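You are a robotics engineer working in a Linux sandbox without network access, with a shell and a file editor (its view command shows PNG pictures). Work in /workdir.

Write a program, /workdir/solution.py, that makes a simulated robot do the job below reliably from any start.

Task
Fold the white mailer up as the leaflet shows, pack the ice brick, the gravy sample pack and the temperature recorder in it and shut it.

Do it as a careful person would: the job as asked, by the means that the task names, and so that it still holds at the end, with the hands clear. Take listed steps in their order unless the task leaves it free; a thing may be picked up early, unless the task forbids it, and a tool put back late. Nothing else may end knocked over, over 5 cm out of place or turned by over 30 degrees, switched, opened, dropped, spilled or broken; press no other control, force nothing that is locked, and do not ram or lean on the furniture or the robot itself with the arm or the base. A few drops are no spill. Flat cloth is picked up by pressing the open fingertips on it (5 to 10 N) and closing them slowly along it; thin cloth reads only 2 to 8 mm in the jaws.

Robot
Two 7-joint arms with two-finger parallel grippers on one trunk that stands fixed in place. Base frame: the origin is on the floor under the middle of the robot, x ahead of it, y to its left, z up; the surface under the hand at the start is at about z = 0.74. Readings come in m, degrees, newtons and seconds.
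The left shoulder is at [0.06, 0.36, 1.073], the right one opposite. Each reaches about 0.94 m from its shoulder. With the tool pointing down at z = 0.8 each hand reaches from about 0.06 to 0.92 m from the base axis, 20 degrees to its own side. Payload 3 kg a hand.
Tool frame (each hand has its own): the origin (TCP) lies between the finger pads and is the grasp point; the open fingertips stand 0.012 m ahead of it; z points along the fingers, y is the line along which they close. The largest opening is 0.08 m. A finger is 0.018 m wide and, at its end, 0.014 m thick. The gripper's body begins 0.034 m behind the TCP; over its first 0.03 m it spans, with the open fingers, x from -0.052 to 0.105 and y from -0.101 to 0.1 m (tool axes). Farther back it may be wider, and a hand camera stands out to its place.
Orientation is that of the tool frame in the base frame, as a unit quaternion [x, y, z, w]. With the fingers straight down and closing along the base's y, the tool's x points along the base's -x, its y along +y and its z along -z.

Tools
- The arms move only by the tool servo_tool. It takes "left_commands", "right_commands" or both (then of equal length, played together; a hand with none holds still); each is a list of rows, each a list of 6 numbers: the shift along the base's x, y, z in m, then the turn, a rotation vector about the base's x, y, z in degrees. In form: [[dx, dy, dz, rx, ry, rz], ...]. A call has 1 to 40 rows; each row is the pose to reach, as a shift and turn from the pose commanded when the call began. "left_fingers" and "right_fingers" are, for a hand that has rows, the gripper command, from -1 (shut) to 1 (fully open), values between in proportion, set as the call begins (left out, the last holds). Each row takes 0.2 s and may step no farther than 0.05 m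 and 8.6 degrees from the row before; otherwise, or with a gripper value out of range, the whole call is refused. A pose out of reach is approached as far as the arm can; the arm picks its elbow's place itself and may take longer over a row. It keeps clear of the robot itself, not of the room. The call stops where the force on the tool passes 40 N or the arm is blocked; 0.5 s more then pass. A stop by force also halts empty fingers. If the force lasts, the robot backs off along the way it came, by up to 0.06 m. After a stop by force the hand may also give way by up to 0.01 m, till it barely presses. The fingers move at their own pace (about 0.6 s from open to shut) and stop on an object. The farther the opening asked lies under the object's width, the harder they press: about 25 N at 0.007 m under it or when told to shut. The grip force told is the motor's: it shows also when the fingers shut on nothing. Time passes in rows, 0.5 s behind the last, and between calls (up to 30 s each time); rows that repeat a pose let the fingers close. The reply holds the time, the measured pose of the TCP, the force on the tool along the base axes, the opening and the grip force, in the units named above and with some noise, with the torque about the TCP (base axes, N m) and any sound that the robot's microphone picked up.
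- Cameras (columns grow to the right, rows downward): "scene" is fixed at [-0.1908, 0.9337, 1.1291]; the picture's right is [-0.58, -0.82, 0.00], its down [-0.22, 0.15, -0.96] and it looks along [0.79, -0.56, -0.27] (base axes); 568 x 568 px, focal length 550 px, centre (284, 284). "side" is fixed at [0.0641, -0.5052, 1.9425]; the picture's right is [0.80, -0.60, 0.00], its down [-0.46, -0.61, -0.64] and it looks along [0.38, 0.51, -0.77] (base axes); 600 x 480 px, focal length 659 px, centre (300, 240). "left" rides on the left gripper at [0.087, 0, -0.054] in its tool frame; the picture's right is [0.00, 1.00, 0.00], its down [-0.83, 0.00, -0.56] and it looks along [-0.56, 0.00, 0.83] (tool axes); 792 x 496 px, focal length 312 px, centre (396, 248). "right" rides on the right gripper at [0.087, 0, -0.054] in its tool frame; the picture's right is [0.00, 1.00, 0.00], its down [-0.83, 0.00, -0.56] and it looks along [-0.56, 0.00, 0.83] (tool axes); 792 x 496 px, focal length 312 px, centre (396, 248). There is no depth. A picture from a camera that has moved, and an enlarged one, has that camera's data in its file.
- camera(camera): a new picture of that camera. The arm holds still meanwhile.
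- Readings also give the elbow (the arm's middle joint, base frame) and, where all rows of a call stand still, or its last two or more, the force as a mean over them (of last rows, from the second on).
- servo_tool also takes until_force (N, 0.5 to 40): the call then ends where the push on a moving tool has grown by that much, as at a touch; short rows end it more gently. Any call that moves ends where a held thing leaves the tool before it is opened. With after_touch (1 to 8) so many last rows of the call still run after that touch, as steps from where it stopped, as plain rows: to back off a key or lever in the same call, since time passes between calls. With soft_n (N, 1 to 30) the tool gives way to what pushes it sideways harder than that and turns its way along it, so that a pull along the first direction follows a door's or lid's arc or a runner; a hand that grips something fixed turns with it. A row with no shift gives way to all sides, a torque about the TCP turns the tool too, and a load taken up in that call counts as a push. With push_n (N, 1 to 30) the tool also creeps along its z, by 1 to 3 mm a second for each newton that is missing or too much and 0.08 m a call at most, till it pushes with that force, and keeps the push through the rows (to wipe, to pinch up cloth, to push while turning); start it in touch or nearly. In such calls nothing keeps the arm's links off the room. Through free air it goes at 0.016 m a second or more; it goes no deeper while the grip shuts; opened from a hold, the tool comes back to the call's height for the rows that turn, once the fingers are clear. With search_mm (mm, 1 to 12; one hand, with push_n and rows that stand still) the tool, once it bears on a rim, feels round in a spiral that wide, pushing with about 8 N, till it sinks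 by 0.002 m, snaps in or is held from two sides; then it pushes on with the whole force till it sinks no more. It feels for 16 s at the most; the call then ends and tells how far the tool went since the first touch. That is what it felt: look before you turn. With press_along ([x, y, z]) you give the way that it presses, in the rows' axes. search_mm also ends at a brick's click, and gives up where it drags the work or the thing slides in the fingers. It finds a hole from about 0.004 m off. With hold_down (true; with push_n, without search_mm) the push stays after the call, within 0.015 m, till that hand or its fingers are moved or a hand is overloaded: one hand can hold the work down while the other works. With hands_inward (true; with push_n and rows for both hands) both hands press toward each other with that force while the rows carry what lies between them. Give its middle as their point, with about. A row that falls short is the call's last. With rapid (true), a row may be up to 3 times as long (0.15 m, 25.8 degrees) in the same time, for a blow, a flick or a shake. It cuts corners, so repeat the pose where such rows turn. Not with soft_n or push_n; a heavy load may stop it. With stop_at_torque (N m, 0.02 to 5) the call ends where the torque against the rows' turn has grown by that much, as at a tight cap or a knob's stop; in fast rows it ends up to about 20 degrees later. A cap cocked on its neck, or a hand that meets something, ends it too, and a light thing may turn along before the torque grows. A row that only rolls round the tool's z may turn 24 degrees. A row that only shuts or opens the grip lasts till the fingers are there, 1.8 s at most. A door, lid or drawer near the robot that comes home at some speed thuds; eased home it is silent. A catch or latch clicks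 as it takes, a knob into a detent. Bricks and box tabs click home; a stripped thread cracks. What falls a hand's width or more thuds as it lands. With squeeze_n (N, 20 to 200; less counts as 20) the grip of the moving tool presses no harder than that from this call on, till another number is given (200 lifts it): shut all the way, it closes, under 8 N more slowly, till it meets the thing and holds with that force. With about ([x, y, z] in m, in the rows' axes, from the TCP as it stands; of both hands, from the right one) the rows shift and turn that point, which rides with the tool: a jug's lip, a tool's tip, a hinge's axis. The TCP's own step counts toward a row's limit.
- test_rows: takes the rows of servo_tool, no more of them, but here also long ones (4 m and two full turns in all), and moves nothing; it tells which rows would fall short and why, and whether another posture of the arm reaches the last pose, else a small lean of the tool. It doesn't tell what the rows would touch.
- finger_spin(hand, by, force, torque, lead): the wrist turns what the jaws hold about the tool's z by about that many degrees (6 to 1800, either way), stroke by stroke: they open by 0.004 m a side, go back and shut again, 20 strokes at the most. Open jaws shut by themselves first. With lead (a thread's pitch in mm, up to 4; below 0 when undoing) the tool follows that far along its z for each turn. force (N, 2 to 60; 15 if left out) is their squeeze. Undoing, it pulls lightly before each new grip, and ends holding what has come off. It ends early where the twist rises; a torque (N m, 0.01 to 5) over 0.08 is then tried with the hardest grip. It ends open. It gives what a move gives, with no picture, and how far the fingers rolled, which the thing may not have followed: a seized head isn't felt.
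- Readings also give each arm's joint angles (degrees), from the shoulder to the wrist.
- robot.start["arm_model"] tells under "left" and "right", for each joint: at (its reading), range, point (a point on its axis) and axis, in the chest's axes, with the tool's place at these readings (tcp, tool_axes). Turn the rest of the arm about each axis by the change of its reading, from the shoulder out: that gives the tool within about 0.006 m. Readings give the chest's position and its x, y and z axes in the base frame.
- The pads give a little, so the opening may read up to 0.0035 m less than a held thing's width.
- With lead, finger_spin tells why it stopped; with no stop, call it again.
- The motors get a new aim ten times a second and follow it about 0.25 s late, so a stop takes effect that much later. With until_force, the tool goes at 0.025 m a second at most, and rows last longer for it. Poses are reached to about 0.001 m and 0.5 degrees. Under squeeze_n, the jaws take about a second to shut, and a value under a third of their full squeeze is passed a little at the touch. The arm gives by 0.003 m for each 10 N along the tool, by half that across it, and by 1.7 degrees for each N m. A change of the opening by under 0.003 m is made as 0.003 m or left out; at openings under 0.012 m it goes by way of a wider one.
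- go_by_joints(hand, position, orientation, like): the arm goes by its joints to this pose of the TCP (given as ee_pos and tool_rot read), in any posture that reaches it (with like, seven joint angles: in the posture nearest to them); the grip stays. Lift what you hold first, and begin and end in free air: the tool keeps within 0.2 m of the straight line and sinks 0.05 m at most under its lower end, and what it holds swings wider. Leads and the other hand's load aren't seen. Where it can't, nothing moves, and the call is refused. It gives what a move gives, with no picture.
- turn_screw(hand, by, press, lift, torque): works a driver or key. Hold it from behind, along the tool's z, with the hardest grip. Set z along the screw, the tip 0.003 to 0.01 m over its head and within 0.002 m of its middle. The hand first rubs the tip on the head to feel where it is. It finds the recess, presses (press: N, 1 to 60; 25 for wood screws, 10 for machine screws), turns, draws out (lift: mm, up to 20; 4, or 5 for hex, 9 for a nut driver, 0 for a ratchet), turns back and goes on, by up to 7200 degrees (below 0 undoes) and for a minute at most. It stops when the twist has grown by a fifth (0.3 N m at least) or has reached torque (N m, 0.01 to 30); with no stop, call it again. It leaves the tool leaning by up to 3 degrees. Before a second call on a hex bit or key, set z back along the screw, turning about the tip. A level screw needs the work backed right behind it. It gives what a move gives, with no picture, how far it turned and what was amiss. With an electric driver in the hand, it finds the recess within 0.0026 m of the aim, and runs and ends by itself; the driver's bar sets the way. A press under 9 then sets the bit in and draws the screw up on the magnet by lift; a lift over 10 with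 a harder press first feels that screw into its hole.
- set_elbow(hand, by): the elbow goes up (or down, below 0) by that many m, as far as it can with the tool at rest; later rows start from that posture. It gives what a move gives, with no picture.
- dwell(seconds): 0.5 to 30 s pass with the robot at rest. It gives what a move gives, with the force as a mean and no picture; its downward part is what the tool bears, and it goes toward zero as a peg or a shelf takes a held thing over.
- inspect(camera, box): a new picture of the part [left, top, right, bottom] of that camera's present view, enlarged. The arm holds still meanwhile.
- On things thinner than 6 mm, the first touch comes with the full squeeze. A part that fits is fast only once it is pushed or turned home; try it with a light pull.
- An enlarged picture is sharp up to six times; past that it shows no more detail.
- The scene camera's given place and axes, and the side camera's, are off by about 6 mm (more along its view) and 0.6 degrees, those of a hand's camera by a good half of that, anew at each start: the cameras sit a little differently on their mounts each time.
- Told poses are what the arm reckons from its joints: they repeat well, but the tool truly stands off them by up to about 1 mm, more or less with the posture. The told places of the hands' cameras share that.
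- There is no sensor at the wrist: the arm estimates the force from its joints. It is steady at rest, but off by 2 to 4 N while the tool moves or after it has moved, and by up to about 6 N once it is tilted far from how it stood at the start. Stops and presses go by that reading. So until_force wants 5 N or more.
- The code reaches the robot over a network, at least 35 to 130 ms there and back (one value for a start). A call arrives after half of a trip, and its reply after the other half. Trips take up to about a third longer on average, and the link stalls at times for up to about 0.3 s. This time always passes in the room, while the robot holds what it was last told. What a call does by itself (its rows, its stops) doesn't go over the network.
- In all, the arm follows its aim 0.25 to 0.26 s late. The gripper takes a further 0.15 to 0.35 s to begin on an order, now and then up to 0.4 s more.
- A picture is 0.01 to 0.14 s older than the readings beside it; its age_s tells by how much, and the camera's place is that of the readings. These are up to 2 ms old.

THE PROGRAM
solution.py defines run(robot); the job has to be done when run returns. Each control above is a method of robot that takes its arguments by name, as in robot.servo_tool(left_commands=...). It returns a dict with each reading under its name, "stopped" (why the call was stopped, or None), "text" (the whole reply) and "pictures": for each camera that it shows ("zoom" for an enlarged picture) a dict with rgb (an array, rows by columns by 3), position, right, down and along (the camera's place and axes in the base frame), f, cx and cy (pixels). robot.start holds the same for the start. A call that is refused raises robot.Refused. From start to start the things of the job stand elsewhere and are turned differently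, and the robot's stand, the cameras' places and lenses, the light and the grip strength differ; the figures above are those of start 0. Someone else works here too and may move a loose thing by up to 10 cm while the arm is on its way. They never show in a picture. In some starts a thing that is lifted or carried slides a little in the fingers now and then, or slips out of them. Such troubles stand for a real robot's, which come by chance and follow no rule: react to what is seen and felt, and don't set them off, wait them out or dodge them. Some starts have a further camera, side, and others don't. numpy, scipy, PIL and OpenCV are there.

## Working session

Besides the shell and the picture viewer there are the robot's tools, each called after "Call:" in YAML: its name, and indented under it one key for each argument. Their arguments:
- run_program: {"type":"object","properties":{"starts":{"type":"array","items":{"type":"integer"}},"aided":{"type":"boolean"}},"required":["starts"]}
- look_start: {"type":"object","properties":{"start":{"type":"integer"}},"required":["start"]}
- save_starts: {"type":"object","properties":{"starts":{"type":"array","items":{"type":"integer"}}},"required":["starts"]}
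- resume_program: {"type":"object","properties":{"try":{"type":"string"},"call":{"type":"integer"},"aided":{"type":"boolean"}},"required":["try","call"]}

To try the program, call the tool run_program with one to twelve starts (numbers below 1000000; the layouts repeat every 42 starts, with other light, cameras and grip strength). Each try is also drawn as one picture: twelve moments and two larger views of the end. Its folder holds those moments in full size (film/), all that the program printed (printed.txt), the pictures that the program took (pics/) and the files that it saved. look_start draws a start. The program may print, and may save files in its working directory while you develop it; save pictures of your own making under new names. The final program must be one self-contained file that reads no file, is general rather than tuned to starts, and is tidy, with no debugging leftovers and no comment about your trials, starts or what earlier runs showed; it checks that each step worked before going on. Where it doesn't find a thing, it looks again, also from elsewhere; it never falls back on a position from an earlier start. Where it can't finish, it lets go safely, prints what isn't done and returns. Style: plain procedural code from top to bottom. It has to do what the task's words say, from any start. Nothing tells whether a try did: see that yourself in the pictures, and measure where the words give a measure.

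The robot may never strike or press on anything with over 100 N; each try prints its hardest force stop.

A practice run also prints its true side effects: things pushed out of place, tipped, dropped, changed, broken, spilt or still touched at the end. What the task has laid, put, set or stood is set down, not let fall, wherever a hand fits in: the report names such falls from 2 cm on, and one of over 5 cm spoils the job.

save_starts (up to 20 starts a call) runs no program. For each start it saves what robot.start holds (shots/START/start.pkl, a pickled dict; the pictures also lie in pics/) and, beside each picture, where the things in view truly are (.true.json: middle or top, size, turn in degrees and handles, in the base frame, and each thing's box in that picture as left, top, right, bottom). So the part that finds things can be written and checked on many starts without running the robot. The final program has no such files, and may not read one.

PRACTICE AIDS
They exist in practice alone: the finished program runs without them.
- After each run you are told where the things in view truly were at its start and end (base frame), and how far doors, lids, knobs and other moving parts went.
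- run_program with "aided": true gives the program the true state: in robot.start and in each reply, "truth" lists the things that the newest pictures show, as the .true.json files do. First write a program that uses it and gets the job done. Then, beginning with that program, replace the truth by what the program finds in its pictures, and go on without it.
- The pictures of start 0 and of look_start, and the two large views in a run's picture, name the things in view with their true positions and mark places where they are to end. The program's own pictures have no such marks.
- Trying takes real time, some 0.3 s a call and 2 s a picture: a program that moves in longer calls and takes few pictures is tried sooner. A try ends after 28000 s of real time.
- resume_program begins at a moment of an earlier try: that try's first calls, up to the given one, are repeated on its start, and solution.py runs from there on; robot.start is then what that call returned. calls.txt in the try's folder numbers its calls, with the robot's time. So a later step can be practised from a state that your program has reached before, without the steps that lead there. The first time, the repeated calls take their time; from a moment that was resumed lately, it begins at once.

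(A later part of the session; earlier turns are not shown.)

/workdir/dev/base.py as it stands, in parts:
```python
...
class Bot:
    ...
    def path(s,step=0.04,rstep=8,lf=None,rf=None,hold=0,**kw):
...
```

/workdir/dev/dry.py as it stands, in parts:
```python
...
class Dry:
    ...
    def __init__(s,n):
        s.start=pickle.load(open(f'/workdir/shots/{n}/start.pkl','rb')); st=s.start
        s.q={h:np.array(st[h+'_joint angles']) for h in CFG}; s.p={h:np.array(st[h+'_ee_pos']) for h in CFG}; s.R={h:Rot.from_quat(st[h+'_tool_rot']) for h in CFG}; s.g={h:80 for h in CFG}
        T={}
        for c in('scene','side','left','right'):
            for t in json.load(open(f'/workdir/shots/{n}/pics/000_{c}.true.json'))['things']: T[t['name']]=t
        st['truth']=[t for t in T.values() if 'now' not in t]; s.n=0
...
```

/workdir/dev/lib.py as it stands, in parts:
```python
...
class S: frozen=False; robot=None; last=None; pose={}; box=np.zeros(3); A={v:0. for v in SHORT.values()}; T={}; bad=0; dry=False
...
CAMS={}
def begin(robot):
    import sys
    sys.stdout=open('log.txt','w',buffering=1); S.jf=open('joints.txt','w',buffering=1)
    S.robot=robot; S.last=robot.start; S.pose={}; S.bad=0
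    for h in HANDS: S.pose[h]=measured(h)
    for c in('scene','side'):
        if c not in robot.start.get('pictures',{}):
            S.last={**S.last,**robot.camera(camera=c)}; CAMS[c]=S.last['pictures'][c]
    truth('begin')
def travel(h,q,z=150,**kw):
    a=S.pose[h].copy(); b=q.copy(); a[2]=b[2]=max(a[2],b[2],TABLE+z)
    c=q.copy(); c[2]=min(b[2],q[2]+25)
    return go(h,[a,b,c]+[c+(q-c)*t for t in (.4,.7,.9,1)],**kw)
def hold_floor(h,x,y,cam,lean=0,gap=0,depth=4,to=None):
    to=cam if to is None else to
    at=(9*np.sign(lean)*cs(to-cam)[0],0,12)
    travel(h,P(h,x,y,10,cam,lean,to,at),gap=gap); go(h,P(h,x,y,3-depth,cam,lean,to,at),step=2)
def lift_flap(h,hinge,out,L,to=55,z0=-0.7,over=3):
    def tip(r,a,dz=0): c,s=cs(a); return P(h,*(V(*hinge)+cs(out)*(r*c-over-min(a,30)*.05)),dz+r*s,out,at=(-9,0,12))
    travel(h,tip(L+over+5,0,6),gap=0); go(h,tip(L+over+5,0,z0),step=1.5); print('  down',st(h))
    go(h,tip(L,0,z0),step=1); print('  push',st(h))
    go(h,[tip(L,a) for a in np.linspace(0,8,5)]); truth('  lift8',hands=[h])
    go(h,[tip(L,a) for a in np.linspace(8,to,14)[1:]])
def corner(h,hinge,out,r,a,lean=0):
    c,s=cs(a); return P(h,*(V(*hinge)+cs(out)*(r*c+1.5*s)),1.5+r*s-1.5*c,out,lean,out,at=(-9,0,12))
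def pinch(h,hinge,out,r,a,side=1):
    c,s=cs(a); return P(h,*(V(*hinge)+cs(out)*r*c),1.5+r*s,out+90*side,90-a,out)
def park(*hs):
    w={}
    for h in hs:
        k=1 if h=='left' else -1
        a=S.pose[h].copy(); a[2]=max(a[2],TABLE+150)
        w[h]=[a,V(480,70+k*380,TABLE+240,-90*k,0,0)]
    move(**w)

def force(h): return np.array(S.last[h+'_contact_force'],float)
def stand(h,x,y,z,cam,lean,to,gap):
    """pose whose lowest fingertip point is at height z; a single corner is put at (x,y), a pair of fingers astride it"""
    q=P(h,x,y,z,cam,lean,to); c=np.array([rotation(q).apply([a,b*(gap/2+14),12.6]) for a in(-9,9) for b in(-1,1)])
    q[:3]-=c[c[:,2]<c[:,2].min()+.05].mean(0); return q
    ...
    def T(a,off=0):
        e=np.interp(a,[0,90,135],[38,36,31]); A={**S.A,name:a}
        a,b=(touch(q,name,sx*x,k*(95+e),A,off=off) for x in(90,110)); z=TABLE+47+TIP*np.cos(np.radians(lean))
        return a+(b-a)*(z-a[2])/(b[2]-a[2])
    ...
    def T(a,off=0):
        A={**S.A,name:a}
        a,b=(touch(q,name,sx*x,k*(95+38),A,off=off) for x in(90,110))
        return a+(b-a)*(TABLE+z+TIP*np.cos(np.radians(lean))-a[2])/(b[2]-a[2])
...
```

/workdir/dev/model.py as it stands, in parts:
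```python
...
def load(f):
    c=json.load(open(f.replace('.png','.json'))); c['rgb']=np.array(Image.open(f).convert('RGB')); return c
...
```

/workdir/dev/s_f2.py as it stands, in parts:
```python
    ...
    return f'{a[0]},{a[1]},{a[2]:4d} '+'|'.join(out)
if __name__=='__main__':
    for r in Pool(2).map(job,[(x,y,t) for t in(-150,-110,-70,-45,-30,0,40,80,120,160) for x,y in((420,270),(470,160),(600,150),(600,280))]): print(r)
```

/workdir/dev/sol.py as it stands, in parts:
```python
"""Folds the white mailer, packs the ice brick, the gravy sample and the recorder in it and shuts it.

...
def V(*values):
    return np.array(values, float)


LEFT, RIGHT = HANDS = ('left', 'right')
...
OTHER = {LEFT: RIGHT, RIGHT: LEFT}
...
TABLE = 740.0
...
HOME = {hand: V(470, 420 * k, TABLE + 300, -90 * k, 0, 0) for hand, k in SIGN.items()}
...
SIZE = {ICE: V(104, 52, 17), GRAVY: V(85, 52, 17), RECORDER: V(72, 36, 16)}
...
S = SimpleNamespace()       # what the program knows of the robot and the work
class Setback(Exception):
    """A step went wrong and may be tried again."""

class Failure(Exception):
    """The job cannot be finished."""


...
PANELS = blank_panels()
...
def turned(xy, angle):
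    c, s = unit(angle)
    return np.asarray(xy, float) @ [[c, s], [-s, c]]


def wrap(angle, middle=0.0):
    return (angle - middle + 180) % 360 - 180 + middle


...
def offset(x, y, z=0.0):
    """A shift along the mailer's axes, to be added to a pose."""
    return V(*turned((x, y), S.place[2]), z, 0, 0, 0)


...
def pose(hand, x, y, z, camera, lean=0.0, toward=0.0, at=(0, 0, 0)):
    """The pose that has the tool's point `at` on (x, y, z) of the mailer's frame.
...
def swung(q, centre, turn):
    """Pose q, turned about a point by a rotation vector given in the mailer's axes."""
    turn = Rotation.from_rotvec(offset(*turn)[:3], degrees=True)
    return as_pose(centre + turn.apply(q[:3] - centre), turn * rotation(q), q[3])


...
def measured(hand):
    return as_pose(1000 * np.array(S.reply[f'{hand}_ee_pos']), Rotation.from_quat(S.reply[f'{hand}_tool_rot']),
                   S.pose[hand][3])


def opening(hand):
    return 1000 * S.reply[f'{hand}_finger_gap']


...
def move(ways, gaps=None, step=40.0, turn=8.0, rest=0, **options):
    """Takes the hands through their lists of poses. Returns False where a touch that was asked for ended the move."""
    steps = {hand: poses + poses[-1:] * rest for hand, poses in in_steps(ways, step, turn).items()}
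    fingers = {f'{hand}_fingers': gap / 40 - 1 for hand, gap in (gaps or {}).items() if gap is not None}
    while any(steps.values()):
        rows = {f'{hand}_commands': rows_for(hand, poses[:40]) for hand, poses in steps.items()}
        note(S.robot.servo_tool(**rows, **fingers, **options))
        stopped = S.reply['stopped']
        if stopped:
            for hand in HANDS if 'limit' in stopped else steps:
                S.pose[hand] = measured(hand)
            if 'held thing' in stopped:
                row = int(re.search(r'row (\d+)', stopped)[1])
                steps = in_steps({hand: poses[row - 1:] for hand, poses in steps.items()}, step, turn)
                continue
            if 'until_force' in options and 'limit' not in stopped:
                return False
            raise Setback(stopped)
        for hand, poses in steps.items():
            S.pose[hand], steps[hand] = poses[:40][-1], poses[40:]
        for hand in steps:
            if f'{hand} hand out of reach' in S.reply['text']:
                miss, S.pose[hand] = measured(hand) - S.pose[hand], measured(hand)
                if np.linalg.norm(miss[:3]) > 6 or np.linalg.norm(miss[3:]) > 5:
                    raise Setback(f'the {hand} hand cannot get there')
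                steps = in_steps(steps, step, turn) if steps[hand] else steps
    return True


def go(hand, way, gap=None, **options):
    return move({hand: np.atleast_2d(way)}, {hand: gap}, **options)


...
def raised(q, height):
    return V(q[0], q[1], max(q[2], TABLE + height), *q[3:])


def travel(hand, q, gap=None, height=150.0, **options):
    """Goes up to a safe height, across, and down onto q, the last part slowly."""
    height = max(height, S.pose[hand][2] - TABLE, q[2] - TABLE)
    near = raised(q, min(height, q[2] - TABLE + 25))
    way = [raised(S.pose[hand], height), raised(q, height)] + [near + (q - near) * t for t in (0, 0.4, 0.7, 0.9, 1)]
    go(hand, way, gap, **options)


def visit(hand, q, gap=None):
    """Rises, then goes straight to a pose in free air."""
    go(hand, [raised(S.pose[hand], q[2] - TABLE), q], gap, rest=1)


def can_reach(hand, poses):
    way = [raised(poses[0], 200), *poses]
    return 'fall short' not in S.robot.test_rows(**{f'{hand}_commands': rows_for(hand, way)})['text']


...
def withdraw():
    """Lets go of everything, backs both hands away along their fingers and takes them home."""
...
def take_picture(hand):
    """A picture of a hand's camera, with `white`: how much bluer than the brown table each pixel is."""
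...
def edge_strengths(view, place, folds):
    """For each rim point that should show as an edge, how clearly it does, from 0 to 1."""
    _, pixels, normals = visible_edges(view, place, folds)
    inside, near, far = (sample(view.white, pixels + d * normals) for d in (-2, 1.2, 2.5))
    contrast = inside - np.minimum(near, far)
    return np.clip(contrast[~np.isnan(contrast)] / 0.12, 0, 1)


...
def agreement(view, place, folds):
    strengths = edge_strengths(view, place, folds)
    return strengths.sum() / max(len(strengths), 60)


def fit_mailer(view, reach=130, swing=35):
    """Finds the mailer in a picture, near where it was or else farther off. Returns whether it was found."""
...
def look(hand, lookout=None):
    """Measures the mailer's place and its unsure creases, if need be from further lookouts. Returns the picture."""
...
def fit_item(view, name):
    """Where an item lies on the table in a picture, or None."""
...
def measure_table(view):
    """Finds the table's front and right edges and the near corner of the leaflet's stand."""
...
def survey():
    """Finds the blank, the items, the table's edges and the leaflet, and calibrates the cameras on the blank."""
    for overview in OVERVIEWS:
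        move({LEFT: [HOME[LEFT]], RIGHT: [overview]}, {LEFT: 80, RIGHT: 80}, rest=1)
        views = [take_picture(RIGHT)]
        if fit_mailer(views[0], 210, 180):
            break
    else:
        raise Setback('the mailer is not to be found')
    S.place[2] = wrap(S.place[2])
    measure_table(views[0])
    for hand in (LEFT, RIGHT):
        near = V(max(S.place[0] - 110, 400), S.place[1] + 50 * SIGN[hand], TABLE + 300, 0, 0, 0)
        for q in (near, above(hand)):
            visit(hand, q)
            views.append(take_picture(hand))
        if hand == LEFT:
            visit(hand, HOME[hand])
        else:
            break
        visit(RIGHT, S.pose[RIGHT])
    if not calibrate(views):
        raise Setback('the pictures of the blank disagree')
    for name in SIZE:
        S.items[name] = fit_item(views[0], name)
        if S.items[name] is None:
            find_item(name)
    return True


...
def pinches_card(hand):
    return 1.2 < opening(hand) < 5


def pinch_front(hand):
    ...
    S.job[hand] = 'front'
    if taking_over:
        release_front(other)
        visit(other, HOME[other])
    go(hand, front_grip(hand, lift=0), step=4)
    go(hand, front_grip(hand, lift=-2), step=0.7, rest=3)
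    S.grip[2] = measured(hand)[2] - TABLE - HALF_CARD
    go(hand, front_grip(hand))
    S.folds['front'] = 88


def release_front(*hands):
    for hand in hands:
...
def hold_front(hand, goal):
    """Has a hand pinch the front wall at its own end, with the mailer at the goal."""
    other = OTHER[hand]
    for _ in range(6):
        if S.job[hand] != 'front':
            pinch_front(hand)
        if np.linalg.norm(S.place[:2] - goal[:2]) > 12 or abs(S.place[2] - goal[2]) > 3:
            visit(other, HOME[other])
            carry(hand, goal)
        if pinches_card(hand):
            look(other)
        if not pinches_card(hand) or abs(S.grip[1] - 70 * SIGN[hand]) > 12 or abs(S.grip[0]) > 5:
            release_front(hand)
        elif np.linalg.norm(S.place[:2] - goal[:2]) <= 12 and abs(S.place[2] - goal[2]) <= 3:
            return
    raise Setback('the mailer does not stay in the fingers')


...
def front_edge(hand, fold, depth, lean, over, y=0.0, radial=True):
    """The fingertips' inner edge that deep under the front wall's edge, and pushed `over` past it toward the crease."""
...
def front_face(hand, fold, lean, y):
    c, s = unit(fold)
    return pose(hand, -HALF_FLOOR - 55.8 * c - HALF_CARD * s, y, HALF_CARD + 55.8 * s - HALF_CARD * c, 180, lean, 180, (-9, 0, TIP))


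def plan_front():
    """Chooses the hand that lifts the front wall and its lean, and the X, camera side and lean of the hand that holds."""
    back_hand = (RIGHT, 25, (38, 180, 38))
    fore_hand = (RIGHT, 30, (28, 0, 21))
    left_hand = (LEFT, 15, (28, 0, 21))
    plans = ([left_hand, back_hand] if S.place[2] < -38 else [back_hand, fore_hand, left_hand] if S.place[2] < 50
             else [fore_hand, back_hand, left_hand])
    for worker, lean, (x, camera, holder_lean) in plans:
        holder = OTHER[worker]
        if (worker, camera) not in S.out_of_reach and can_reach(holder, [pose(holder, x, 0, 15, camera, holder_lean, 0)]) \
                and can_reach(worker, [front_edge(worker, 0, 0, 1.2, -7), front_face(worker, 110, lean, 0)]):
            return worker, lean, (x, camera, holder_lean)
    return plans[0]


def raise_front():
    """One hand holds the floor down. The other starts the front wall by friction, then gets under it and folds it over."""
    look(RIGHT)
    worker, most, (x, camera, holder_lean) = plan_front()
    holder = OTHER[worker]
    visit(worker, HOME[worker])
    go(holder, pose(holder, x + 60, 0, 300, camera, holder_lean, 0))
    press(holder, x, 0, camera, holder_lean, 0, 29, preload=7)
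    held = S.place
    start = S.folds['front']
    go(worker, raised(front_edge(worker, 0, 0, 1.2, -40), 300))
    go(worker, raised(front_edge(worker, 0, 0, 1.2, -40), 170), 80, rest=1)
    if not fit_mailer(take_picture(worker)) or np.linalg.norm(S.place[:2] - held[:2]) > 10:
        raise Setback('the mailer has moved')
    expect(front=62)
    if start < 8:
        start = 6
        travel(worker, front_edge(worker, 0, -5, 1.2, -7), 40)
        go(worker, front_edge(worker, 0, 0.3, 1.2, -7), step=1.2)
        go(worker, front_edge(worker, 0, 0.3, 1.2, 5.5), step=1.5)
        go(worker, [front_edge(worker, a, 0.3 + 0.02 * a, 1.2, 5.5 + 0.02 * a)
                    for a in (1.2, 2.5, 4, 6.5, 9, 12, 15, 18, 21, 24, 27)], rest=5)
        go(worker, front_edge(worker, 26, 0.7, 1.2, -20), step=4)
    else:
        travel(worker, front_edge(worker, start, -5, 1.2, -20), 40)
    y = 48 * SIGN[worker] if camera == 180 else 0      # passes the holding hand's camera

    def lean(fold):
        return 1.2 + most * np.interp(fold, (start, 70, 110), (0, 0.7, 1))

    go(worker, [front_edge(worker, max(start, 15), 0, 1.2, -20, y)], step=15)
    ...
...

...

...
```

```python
        down = [a for a in (*range(60, 9, -5), 6, 3, 1.5, 0) if a <= flip]
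        go(LEFT, [front_grip(LEFT, np.interp(a, (0, 65), (88, 50)), a) for a in down], step=15, rest=2)


def back_is_creased():
    look(RIGHT)
    return S.folds['back'] > 25


def fold_back():
    """With a side wall held down, pushes the back wall over till its ears give way, and holds it there."""
    def pushing(fold):
        q = pose(RIGHT, 0, 0, 0, 180, 90 - np.clip(fold - 63, 2, 84), 0)
        return touching(q, 'back', HALF_FLOOR + np.interp(fold, (65, 118), (165, 56)), 40, {'back': fold}, 50)

    hold_front(LEFT, push_place())
    go(LEFT, [front_grip(LEFT, fold) for fold in (95, 102, 108)], rest=2)
    dwell(5)
    go(LEFT, [front_grip(LEFT, fold) for fold in (95, 86, 80)])
    release_front(LEFT)
    press(LEFT, 0, 205, 90, 15, 90, 20, height=230)
    expect(back=S.folds['back'])
    look(RIGHT)
    start = min(S.folds['back'] - 6, 80)
    depth = 22.5 + 4 * S.back_pushes
    S.back_pushes += 1
    expect(**{'back': 91, 'lid': 0, 'left back ear': -24, 'right back ear': -24})
    go(RIGHT, raised(pushing(start) + offset(75, -170), 250), 50)
    go(RIGHT, [pushing(start) + offset(75, -30, 30), pushing(start) + offset(30, 0), pushing(start)], step=25)
    go(RIGHT, [pushing(a) for a in np.linspace(start, 138, 19)], step=12, rest=1)
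    go(RIGHT, pushing(138) + offset(-0.3 * depth, 0, -depth), step=1.5, rest=3)
    dwell(15)
    go(RIGHT, [pushing(a) for a in np.linspace(138, 75, 10)], step=12)
    go(RIGHT, [S.pose[RIGHT] + offset(70, 0), S.pose[RIGHT] + offset(70, -120, 130)], step=25)
    unpress(LEFT)
    visit(LEFT, HOME[LEFT])


def back_is_up():
    look(RIGHT)
    return S.folds['back'] > 83


# ---------------------------------------------------------------- ears and side walls

def swing_ear(hand, wall):
    """Turns one ear in with the shut fingertips."""
    k, end, name = SIGN[hand], 1 if wall == 'back' else -1, f'{hand} {wall} ear'
    q = level(hand, 90 * k - 12 * k * end, 74)

    def at(fold, off=0.0):
        a, b = (touching(q, name, end * x, 133 * k, {name: fold}, off=off) for x in (90, 110))
        return a + (b - a) * (TABLE + 47.5 - a[2]) / (b[2] - a[2])

    start, out = min(0, S.folds[name]), offset(0, 50 * k, 5)
    go(hand, [at(start, 14) + out, at(start, 14)], 0, step=25)
    go(hand, [at(a) for a in np.linspace(start, 95, 10)], step=10, rest=5)
    go(hand, [at(a) for a in np.linspace(95, 50, 4)] + [at(50) + out], step=15)


def fold_ears(hand):
    """Turns both ears of a side in, then drives the open fingers between them to fold them far over."""
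    k = SIGN[hand]
    hold_front(OTHER[hand], SIDE_PLACE[hand])
    go(hand, [level(hand, 90 * k, 74, 0, 260 * k, 160), level(hand, 90 * k, 74, 0, 220 * k, 60)])
    S.unsure |= {'back', f'{hand} back ear', f'{hand} front ear'}
    for wall in ('back', 'front'):
        if S.folds[f'{hand} {wall} ear'] < 40:
            swing_ear(hand, wall)
    expect(**{f'{hand} back ear': 82, f'{hand} front ear': 86})
    go(hand, level(hand, 90 * k, 74, 0, 160 * k, 42), 56, step=25, rest=2)
    go(hand, level(hand, 90 * k, 74, 0, 73.3 * k, 42), step=7, rest=1)
    dwell(15)
    go(hand, [level(hand, 90 * k, 74, 0, 170 * k, 42), level(hand, 90 * k, 74, 0, 230 * k, 120)], step=15)


def ears_are_in(hand):
    look(hand, beside(hand))
    return min(S.folds[f'{hand} back ear'], S.folds[f'{hand} front ear']) > 70


def raise_side(hand):
    """The holding hand tips the mailer so that one finger gets under the side; that finger folds it up and over."""
    other, k = OTHER[hand], SIGN[hand]

    def finger(y, z, lean=38.0):
        return pose(hand, -5, y * k, z, 180, lean, 90 * k, (0, 40 * k, TIP))

    def under(fold):
        return finger(*(V(SIDE_CREASE, HALF_CARD) + 122 * unit(fold) + HALF_CARD * unit(fold - 90)))

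    def bending(fold):
        return finger(SIDE_CREASE + 2 - 50 * unit(fold)[1], 72 + 50 * unit(fold)[0] + 0.08 * fold, 38 + 0.2 * fold)

    def tipped(part):
        return swung(front_grip(other, flip=6 * part), spot(0, -SIDE_CREASE * k, 0), (6 * part * k, 0, 0))

    hold_front(other, SIDE_PLACE[hand])
    expect(**{'back': S.folds['back'], f'{hand} outer': 45, f'{hand} top': 23, f'{hand} inner': 2})
    go(hand, [finger(275, 220), finger(262, 100)], 80)
    move({hand: [finger(262, 60), finger(262, 20)], other: [tipped(0.5), tipped(1)]}, step=20)
    go(hand, finger(262, 13), step=3)
    go(hand, finger(221, 13), step=8)
    move({hand: [under(a) for a in (14, 21, 28)], other: [tipped(part) for part in (0.67, 0.33, 0)]}, step=15)
    go(hand, [under(a) for a in np.linspace(28, 90, 12)], step=12, rest=2)
    go(hand, [bending(a) for a in np.linspace(0, 60, 6)], step=12, rest=2)
    dwell(4)
    go(hand, [bending(30), bending(0), finger(130, 128), finger(175, 135), finger(240, 135)], step=15)


def side_is_up(hand):
    look(hand)
    return S.folds[f'{hand} outer'] > 30


def nudge_back(hand):
    """Pushes the back wall upright by the tuck flap, so that its ear sinks into the side wall's pocket."""
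    def at(fold, y=72):
        return touching(level(hand, 90 * SIGN[hand], 74), 'tuck', 280, y * SIGN[hand], {'back': fold})

    start = S.folds['back'] - 10
    go(hand, at(start, 220), 0, step=30)
    go(hand, [at(start, 160), at(start)], step=25)
    go(hand, [at(a) for a in np.linspace(start, 91, 6)], step=15, rest=3)
    go(hand, [at(a) for a in np.linspace(91, 80, 5)] + [at(78, 160)], step=10)
    go(hand, at(78, 240))


def roll_side(hand):
    """Rolls the inner wall down between the jaws, squeezes the double wall and presses it till its tabs click."""
    k = SIGN[hand]

    def astride(lean, z, gap=46.0, y=100.3):
        return pose(hand, -5, y * k, z, 180, lean, 90 * k, (0, k * gap / 2, TIP))

    hold_front(OTHER[hand], SIDE_PLACE[hand])
    if S.folds['back'] < 86:
        nudge_back(hand)
    clicks = S.clicks
    expect(**{'back': 89, f'{hand} outer': 90, f'{hand} top': 89, f'{hand} inner': 91})
    go(hand, [astride(52, 250, y=270), astride(52, 150, y=260), astride(52, 90, y=250), astride(52, 46, y=225)], 46, step=25)
    go(hand, [astride(52, z, y=y) for y, z in ((170, 46), (135, 50), (115, 54), (100.3, 56))], step=10, rest=1)
    go(hand, [astride(lean, z) for lean, z in ((40, 55), (28, 52), (15, 43), (0, 35))], step=5, turn=4, rest=1)
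    for gap in (34, 24, 16):
        go(hand, astride(0, 34, gap), gap, step=2, rest=3)
    go(hand, astride(0, 32, 10), 0, rest=5)
    for _ in range(8):
        if opening(hand) > 9.8:
            dwell(5)
    q = S.pose[hand].copy()
    q[:2] += 1.5 * (measured(hand) - q)[:2]
    q[2] = TABLE + 44
    for gap in (9.5, 9.0, 10, 9.3, 9.7, 0, 12, 9.5):
        if S.clicks < clicks + 2:
            go(hand, q, gap, rest=4)
            go(hand, q + offset(0, 0, -11), step=1.5, rest=3)
    go(hand, q, 40, rest=4)
    if S.clicks > clicks:
        go(hand, q + offset(0, 0, -13), step=2, rest=5)
        S.locked.add(hand)
        S.folds.update({f'{hand} back ear': 90, f'{hand} front ear': 90})
    go(hand, q + offset(-10, 0, 90), step=15)


def side_is_locked(hand):
    look(hand)
    return hand in S.locked and S.folds[f'{hand} outer'] > 83


def stand_for_packing():
    hand = RIGHT if S.job[RIGHT] == 'front' else LEFT
    hold_front(hand, V(min(PACK_PLACE[0], S.leaflet[0] - 230), *PACK_PLACE[1:]))
    release_front(hand)
    visit(LEFT, HOME[LEFT])
    look(RIGHT)
    return True


# ---------------------------------------------------------------- the lid

def fold_tuck():
    """With the left wall held, pinches the tuck flap from the side and turns it about its crease."""
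    hold_side(LEFT)
    expect(back=S.folds['back'], lid=S.folds['lid'])
    look(RIGHT, beside(RIGHT))
    axes, origin = (a[INDEX['lid']] for a in panel_frames(S.place, S.folds))
    crease, upright = origin + axes @ V(242.7, -68, 0), S.folds['back'] + S.folds['lid'] - 90

    def at(fold, out=0.0):
        q = V(*(crease + V(0, 0, 47)), *level(RIGHT, -90, 90)[3:])
        return swung(q, crease, (0, -upright - fold, 0)) + offset(0, -out)

    start = S.folds['tuck']
    expect(tuck=57, lid=S.folds['lid'])
    go(RIGHT, [at(start, 150), at(start, 50)], 40, step=30)
    go(RIGHT, at(start), step=12)
    jaws(RIGHT, 0)
    if not pinches_card(RIGHT):
        raise Setback('the fingers missed the tuck flap')
    go(RIGHT, [at(a) for a in np.linspace(start, 98, 15)], rest=2)
    dwell(8)
    go(RIGHT, [at(a) for a in np.linspace(98, 62, 6)])
    jaws(RIGHT, 40)
    go(RIGHT, [at(62, 60), at(30, 130), at(0, 150)], step=20)


def tuck_is_folded():
    look(RIGHT, beside(RIGHT))
    return S.folds['tuck'] > 45


def fold_wing(hand):
    """With the far wall held, sweeps a wing in with the open jaws and squeezes it against the lid."""
    k, name = SIGN[hand], f'{hand} wing'
    hold_side(OTHER[hand])
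    expect(back=S.folds['back'], lid=S.folds['lid'])
    look(hand, beside(hand))
    back, lid = S.folds['back'], S.folds['back'] + S.folds['lid']
    lid_x = HALF_FLOOR + WALL * unit(back)[0] + 65 * unit(lid)[0] + HALF_CARD

    def astride(y, gap=44.0, dx=0.0, z=135.0):
        return level(hand, 90 * k, 82, lid_x + 2 - gap / 2 + dx, y * k, z)

    def sweeping(fold):
        r, (c, s) = 48 + 8 * fold / 90, unit(fold)
        return astride(87 + r * c + HALF_CARD * s, dx=56 - r * s)

    expect(**{name: 93, 'lid': S.folds['lid']})
    go(hand, [astride(215, dx=68, z=155), astride(135, dx=68)], 44, step=25)
    go(hand, [sweeping(a) for a in np.linspace(0, 90, 9)] + [astride(58)], step=8, rest=1)
    go(hand, astride(58, 19), 16, step=4, rest=4)
    dwell(15)
    go(hand, astride(58), 44, step=4, rest=4)
    go(hand, astride(190), step=15)


def wing_is_folded(hand):
    look(hand, beside(hand))
    return S.folds[f'{hand} wing'] > 85


def shut_lid():
    """The left hand backs the mailer. The right one takes the lid's corner between its jaws, which bends the
    tuck flap in, swings the lid down till the flap is behind the front wall, and presses it home."""
    gap, tuck = 42.0, 113.0
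    release_side(LEFT)
    release_side(RIGHT)
    expect(back=S.folds['back'], lid=S.folds['lid'])
    look(RIGHT)
    hinge = V(HALF_FLOOR, HALF_CARD) + WALL * unit(S.folds['back'])

    def backing(off):
        return touching(level(LEFT, 70, 74), 'back', HALF_FLOOR + 48, 66, {}, off=off)

    def on_lid(fold, reach, tilt):
        x, z = hinge + reach * unit(90 + fold) + HALF_CARD * unit(fold)
        return pose(RIGHT, x, 0, z, -90, tilt, 180, (0, -gap / 2, TIP))

    def corner(fold):
        """How far along the lid one finger lies while the other holds the flap at its angle, and the hand's tilt."""
        tilt = 0.55 * max(fold, 0)
        inset = np.linalg.solve(np.c_[unit(90 + fold), unit(90 + fold + tuck)], gap * unit(180 + tilt))[0]
        return LID + HALF_CARD * np.tan(np.radians(tuck / 2)) - inset, tilt

    visit(LEFT, beside(LEFT), 0)
    go(LEFT, [backing(25) + offset(0, 150, 40), backing(25) + offset(0, 90, 10), backing(15)], step=25)
    go(LEFT, backing(-1), step=4)
    start = S.folds['back'] + S.folds['lid'] - 90
    q = on_lid(start, *corner(start))
    expect(**{'lid': 90, 'tuck': 89, 'left wing': 91, 'right wing': 91})
    travel(RIGHT, swung(q + offset(12, 0, 75), q[:3], (0, -corner(start)[1], 0)), gap, 265)
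    go(RIGHT, [swung(q + offset(x, 0, z), q[:3], (0, -corner(start)[1], 0)) for x, z in ((10, 50), (2, 20))] + [q], step=8, rest=1)
    go(RIGHT, [on_lid(a, *corner(a)) for a in np.r_[np.linspace(start, 50, 11), np.linspace(51, 63, 10)]], step=10, rest=1)
    reach, tilt = corner(63)
    go(RIGHT, [on_lid(63 + 6 * t, reach, tilt * (1 - t)) for t in np.linspace(0, 1, 6)], step=10, rest=1)
    go(RIGHT, [on_lid(a, reach, 0) for a in np.linspace(69, 90, 7)], step=8, rest=2)
    go(RIGHT, on_lid(94, reach, 0), step=2, rest=3)
    dwell(15)
    go(RIGHT, [S.pose[RIGHT] + offset(0, 0, z) for z in (10, 60)], step=8)
    go(LEFT, [S.pose[LEFT] + offset(20, 0), S.pose[LEFT] + offset(20, 120, 40)], step=20)
    visit(LEFT, HOME[LEFT])


def lid_is_shut():
    look(RIGHT)
    return S.folds['lid'] > 85 and min(S.folds[name] for name in ('tuck', 'left wing', 'right wing')) > 78


# ---------------------------------------------------------------- the job

def achieve(act, check, *arguments):
    """Does a step till its check passes, three times at the most. A step without a check tells by itself."""
    for _ in range(3):
        for part in (act, check):
            try:
                if part and part(*arguments):
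                    return
            except Setback as setback:
                print(f'Setback: {setback}')
                withdraw()
    raise Failure('three attempts failed')


def run(robot):
    vars(S).update(
        robot=robot, reply=robot.start, pose=dict(HOME), job=dict.fromkeys(HANDS), clicks=0,
        mount={hand: np.zeros(6) for hand in HANDS}, brown={}, leaflet=None, table_corner=None, items={}, aside=set(),
        place=V(510, 200, 0), folds=dict.fromkeys(PANELS, 0.0), unsure=set(), grip=None, locked=set(),
        out_of_reach=set(), back_pushes=0)
    S.pose = {hand: measured(hand) for hand in HANDS}
    steps = [('finding the things', survey, None),
             ('making room', clear_table, None),
             ('the front wall', raise_front, front_is_up),
             ('the back crease', crease_back, back_is_creased),
             ('the back wall', fold_back, back_is_up)]
    for hand in (RIGHT, LEFT):
        steps += [(f'the {hand} ears', fold_ears, ears_are_in, hand),
                  (f'the {hand} outer wall', raise_side, side_is_up, hand),
                  (f'the {hand} inner wall', roll_side, side_is_locked, hand)]
    steps += [('standing the tray for packing', stand_for_packing, None)]
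    steps += [(f'packing the {name}', pack, is_packed, name) for name in SIZE]
    steps += [('the tuck flap', fold_tuck, tuck_is_folded),
              ('the right wing', fold_wing, wing_is_folded, RIGHT),
              ('the left wing', fold_wing, wing_is_folded, LEFT),
              ('shutting the lid', shut_lid, lid_is_shut)]
    try:
        while steps:
            achieve(*steps[0][1:])
            steps.pop(0)
        print('The mailer is folded, packed and shut.')
    except (Failure, robot.Refused) as reason:
        print(f'Stopped: {reason}. Not done: {", ".join(step[0] for step in steps)}.')
    withdraw()
```

```text
New file created successfully at /workdir/dev/sol.py
```

```bash
cd /workdir && python3 - <<'E'
import re
s=open('dev/sol.py').read()
def rep(a,b):
    global s
    assert s.count(a)==1,(s.count(a),a)
    s=s.replace(a,b)
rep('''        if hand == LEFT:
            visit(hand, HOME[hand])
        else:
            break
        visit(RIGHT, S.pose[RIGHT])
''','''        visit(LEFT, HOME[LEFT])
''')
rep('''class Failure(Exception):''','''class OutOfReach(Setback):
    """A hand did not get where it was sent."""


class Failure(Exception):''')
rep("raise Setback(f'the {hand} hand cannot get there')","raise OutOfReach(f'the {hand} hand cannot get there')")
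rep('''def visit(hand, q, gap=None):
    """Rises, then goes straight to a pose in free air."""
    go(hand, [raised(S.pose[hand], q[2] - TABLE), q], gap, rest=1)''','''def visit(hand, q, gap=None):
    """Rises, then goes straight to a pose in free air."""
    if np.abs(q - S.pose[hand]).max() > 0.1 or (gap is not None and abs(gap - opening(hand)) > 3):
        go(hand, [raised(S.pose[hand], q[2] - TABLE), q], gap, rest=1)''')
a=s.index('def plan_front():'); b=s.index('    holder = OTHER[worker]\n    visit(worker, HOME[worker])')
s=s[:a]+'''def raise_front():
    """Chooses the hand that lifts the front wall and its lean, and the X, camera side and lean of the one that holds."""
    look(RIGHT)
    backhand, forehand, left_lifts = (RIGHT, 25, 38, 180, 38), (RIGHT, 30, 28, 0, 21), (LEFT, 15, 28, 0, 21)
    plans = ([left_lifts, backhand] if S.place[2] < -38 else [backhand, forehand, left_lifts] if S.place[2] < 50
             else [forehand, backhand, left_lifts])

    def feasible(worker, most, x, camera, holder_lean):
        return (can_reach(OTHER[worker], [pose(OTHER[worker], x, 0, 15, camera, holder_lean, 0)])
                and can_reach(worker, [front_edge(worker, 0, 0, 1.2, -7), front_face(worker, 110, most, 0)]))

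    plans = [plan for plan in plans if plan not in S.out_of_reach] or plans
    plan = next((plan for plan in plans if feasible(*plan)), plans[0])
    try:
        lift_front(*plan)
    except OutOfReach:
        S.out_of_reach.add(plan)
        raise


def lift_front(worker, most, x, camera, holder_lean):
    """One hand holds the floor down. The other starts the front wall by friction, then gets under it and folds it over."""
'''+s[b:]
rep('''    q = on_lid(start, *corner(start))
''','''    reach, tilt = corner(start)
    q = on_lid(start, reach, tilt)
    approach = [q + offset(x, 0, z) for x, z in turned([(12, 75), (10, 50), (2, 20), (2, 0)], tilt)]
''')
rep('''    travel(RIGHT, swung(q + offset(12, 0, 75), q[:3], (0, -corner(start)[1], 0)), gap, 265)
    go(RIGHT, [swung(q + offset(x, 0, z), q[:3], (0, -corner(start)[1], 0)) for x, z in ((10, 50), (2, 20))] + [q], step=8, rest=1)
''','''    travel(RIGHT, approach[0], gap, 265)
    go(RIGHT, approach[1:], step=8, rest=1)
''')
rep('''        if pinches_card(hand):
            look(other)
''','''        if pinches_card(hand) and S.unsure:
            look(other)
''')
rep('''    S.folds['front'] = 88

''','''    S.folds['front'] = 88
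    S.unsure = S.unsure - {'front'} | {'back'}

''')
a=s.index('def run(robot):')
s=s[:a]+'''def begin(robot):
    vars(S).update(
        robot=robot, reply=robot.start, pose=dict(HOME), job=dict.fromkeys(HANDS), clicks=0,
        mount={hand: np.zeros(6) for hand in HANDS}, brown={}, leaflet=None, table_corner=None, items={}, aside=set(),
        place=V(510, 200, 0), folds=dict.fromkeys(PANELS, 0.0), unsure=set(), grip=None, locked=set(),
        out_of_reach=set(), back_pushes=0)
    S.pose = {hand: measured(hand) for hand in HANDS}


def job_steps():
    steps = [('finding the things', survey, None),
             ('making room', clear_table, None),
             ('the front wall', raise_front, front_is_up),
             ('the back crease', crease_back, back_is_creased),
             ('the back wall', fold_back, back_is_up)]
    for hand in (RIGHT, LEFT):
        steps += [(f'the {hand} ears', fold_ears, ears_are_in, hand),
                  (f'the {hand} outer wall', raise_side, side_is_up, hand),
                  (f'the {hand} inner wall', roll_side, side_is_locked, hand)]
    steps += [('standing the tray for packing', stand_for_packing, None)]
    steps += [(f'packing the {name}', pack, is_packed, name) for name in SIZE]
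    return steps + [('the tuck flap', fold_tuck, tuck_is_folded),
                    ('the right wing', fold_wing, wing_is_folded, RIGHT),
                    ('the left wing', fold_wing, wing_is_folded, LEFT),
                    ('shutting the lid', shut_lid, lid_is_shut)]


def run(robot):
    begin(robot)
    steps = job_steps()
    try:
        while steps:
            achieve(*steps[0][1:])
            steps.pop(0)
        print('The mailer is folded, packed and shut.')
    except (Failure, robot.Refused) as reason:
        print(f'Stopped: {reason}. Not done: {", ".join(step[0] for step in steps)}.')
    withdraw()
'''
open('dev/sol.py','w').write(s)
E
cat > dev/vt0.py <<'E'
# vision test on the saved start pictures
import sys,json,pickle,time; sys.path.insert(0,'/workdir/dev')
from sol import *
import sol
np.set_printoptions(precision=1,suppress=True,linewidth=200)
class R:
    def __init__(s,n): s.start=pickle.load(open(f'/workdir/shots/{n}/start.pkl','rb'))
    def camera(s,camera): return s.start
def one(n):
    r=R(n); begin(r); T={}
    for c in('scene','left','right'):
        for t in json.load(open(f'/workdir/shots/{n}/pics/000_{c}.true.json'))['things']: T[t['name']]=t
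    tp=lambda t,o=0:V(t['centre'][0]*1000,t['centre'][1]*1000,t['yaw']+o)
    m=tp(T['white mailer'],90); o=f'{n}'
    for h in HANDS:
        S.place=V(510,200,0); v=take_picture(h); t=time.time(); ok=fit_mailer(v,210,180); d=S.place-m; d[2]=wrap(d[2])
        o+=f' | {h[0]} {ok} {d} a{agreement(v,S.place,S.folds):.2f}/{len(edge_strengths(v,S.place,S.folds))} {time.time()-t:.0f}s'
        if not ok: S.place=m
        if h==LEFT: measure_table(v); o+=f' lf{S.leaflet}'
    for k in SIZE:
        i=fit_item(v,k)
        if i is not None: d=i-tp(T[k]); d[2]=wrap(2*d[2])/2; o+=f' {k[0]}{d}'
        elif k in [t['name'] for t in json.load(open(f'/workdir/shots/{n}/pics/000_right.true.json'))['things'] if 'box' in t and t['box'][1]>2 and t['box'][0]>2]: o+=f' {k[0]}MISS'
    return o
if __name__=='__main__':
    from multiprocessing import Pool
    for o in Pool(2).map(one,range(20)): print(o)
E
OMP_NUM_THREADS=1 python3 dev/vt0.py
```

```text
0 | l True [1.2 5.2 0.1] a0.99/268 4s lf[844. 352.] | r True [-6.3 -6.8  0.7] a0.92/138 3s i[-7.  -2.5 -0.9] g[-3.5 -2.5  0.7] t[-3.3 -2.   0.8]
1 | l True [ 4.9  4.5 -0. ] a1.00/160 3s lf[756. 252.] | r True [-0.4 -1.8  0.2] a1.00/87 2s g[-0.4  0.7  0.5] t[-0.   0.  -0.6]
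2 | l True [1.4 2.4 0.3] a0.97/227 2s lf[856. 216.] | r True [ 1.8 -3.   0.3] a1.00/204 2s i[ 1.5 -2.2  0.4] g[ 1.6  0.3 -0.6] t[ 1.5 -0.2 -0.9]
3 | l True [ 1.1  0.1 -0.6] a0.87/184 5s lf[808. 264.] | r True [-3.9 -0.8  1.6] a0.98/122 4s g[ 2.3 -0.6  0.7] t[-2.7 -0.9  1.5]
4 | l True [-2.3  5.4  0.1] a0.80/244 5s lf[700. 360.] | r False [128. -84. -18.] a0.03/128 3s i[6.3 2.3 0.6]
5 | l False [ 40.  32. -11.] a0.08/216 3s lf[764. 372.] | r True [ 8.4  5.3 -0.6] a1.00/130 0s g[4.6 4.  0. ] t[ 4.6  2.4 -0.4]
6 | l True [ 2.1  3.1 -0.2] a1.00/243 3s lf[772. 364.] | r True [-1.6 -2.1  0.4] a0.99/158 2s t[ 2.5 -2.4 -0.2]
7 | l True [5.6 1.3 0. ] a0.98/158 3s lf[752. 356.] | r True [-0.7  2.4  0.8] a0.99/208 3s i[-1.3  2.9 -0.6] g[ 2.4  3.7 -0.1] t[0.7 3.4 0.8]
8 | l True [2.  1.8 0.7] a1.00/222 2s lf[808. 348.] | r True [-2.7  5.1  0.7] a0.90/154 3s i[-2.3  2.4  4.2] g[-2.6  3.5  0.2]
9 | l True [4.3 0.8 0.1] a0.85/230 3s lf[784. 216.] | r True [-4.1 -9.8  0.6] a0.98/195 3s i[-0.5 -1.6  0. ] g[ 0.8 -4.5 -0.5] t[-2.  -5.2  0.4]
10 | l True [ 3.1  4.3 -0.1] a0.98/257 3s lf[896. 556.] | r True [-0.1 -2.9 -0. ] a0.96/177 3s i[ 3.9 -2.2  2.4] g[ 1.1  0.3 -1. ] t[ 1.2 -0.1 -0.2]
11 | l True [-3.8  2.1 -0.4] a0.98/314 4s lf[816. 404.] | r True [ 2.   2.9 -1. ] a1.00/128 3s t[-0.2  1.   0.1]
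12 | l False [-98. -91. -71.] a0.08/276 4s lf[820. 360.] | r True [-7.8 -0.4  0.5] a0.95/157 3s i[-1.3  2.5  0.4] g[-2.3  2.2 -0.1] t[-5.1  2.1 -0.5]
13 | l True [-1.5  4.7 -0.1] a0.96/209 0s lf[820. 304.] | r True [-1.6  1.7 -0.4] a1.00/178 0s i[-1.9  0.6 -0.7] g[-0.7  0.1 -0.5] t[-1.3  1.2 -1.6]
14 | l False [ -64.  -44. -109.] a0.09/236 2s lf[780. 424.] | r True [ 2.9 -1.1 -0.2] a0.97/87 2s t[ 2.3 -1.2 -0.3]
15 | l True [ 0.7 -4.2  0. ] a0.85/305 3s lf[896. 556.] | r True [ 5.   0.8 -0. ] a1.00/149 2s iMISS g[ 4.5  1.6 -1.1] t[ 4.8  0.7 -0.2]
16 | l True [-1.6 -0.4 -0.4] a0.92/253 2s lf[756. 368.] | r True [ 0.9 -0.7 -0.2] a1.00/172 3s g[ 1.5  2.4 -0.1] t[2.2 0.9 0.3]
17 | l True [-7.9  3.3 -0. ] a1.00/270 3s lf[740. 180.] | r True [ 0.3  5.5 -0.1] a1.00/228 3s g[-1.   5.2  0.5] t[-0.8  3.1  0.4]
18 | l True [-4.3  0.5  0.2] a1.00/245 3s lf[856. 296.] | r True [ 4.3 -0.7 -0.1] a1.00/165 2s i[ 1.1  1.9 -0.8] g[5.1 0.2 1. ] t[ 0.6  0.8 -0.2]
19 | l True [-1.9  5.   0.3] a1.00/222 3s lf[752. 328.] | r True [0.7 0.4 0. ] a1.00/120 2s g[0.7 3.6 0. ] t[-0.5  1.7 -0.4]
```

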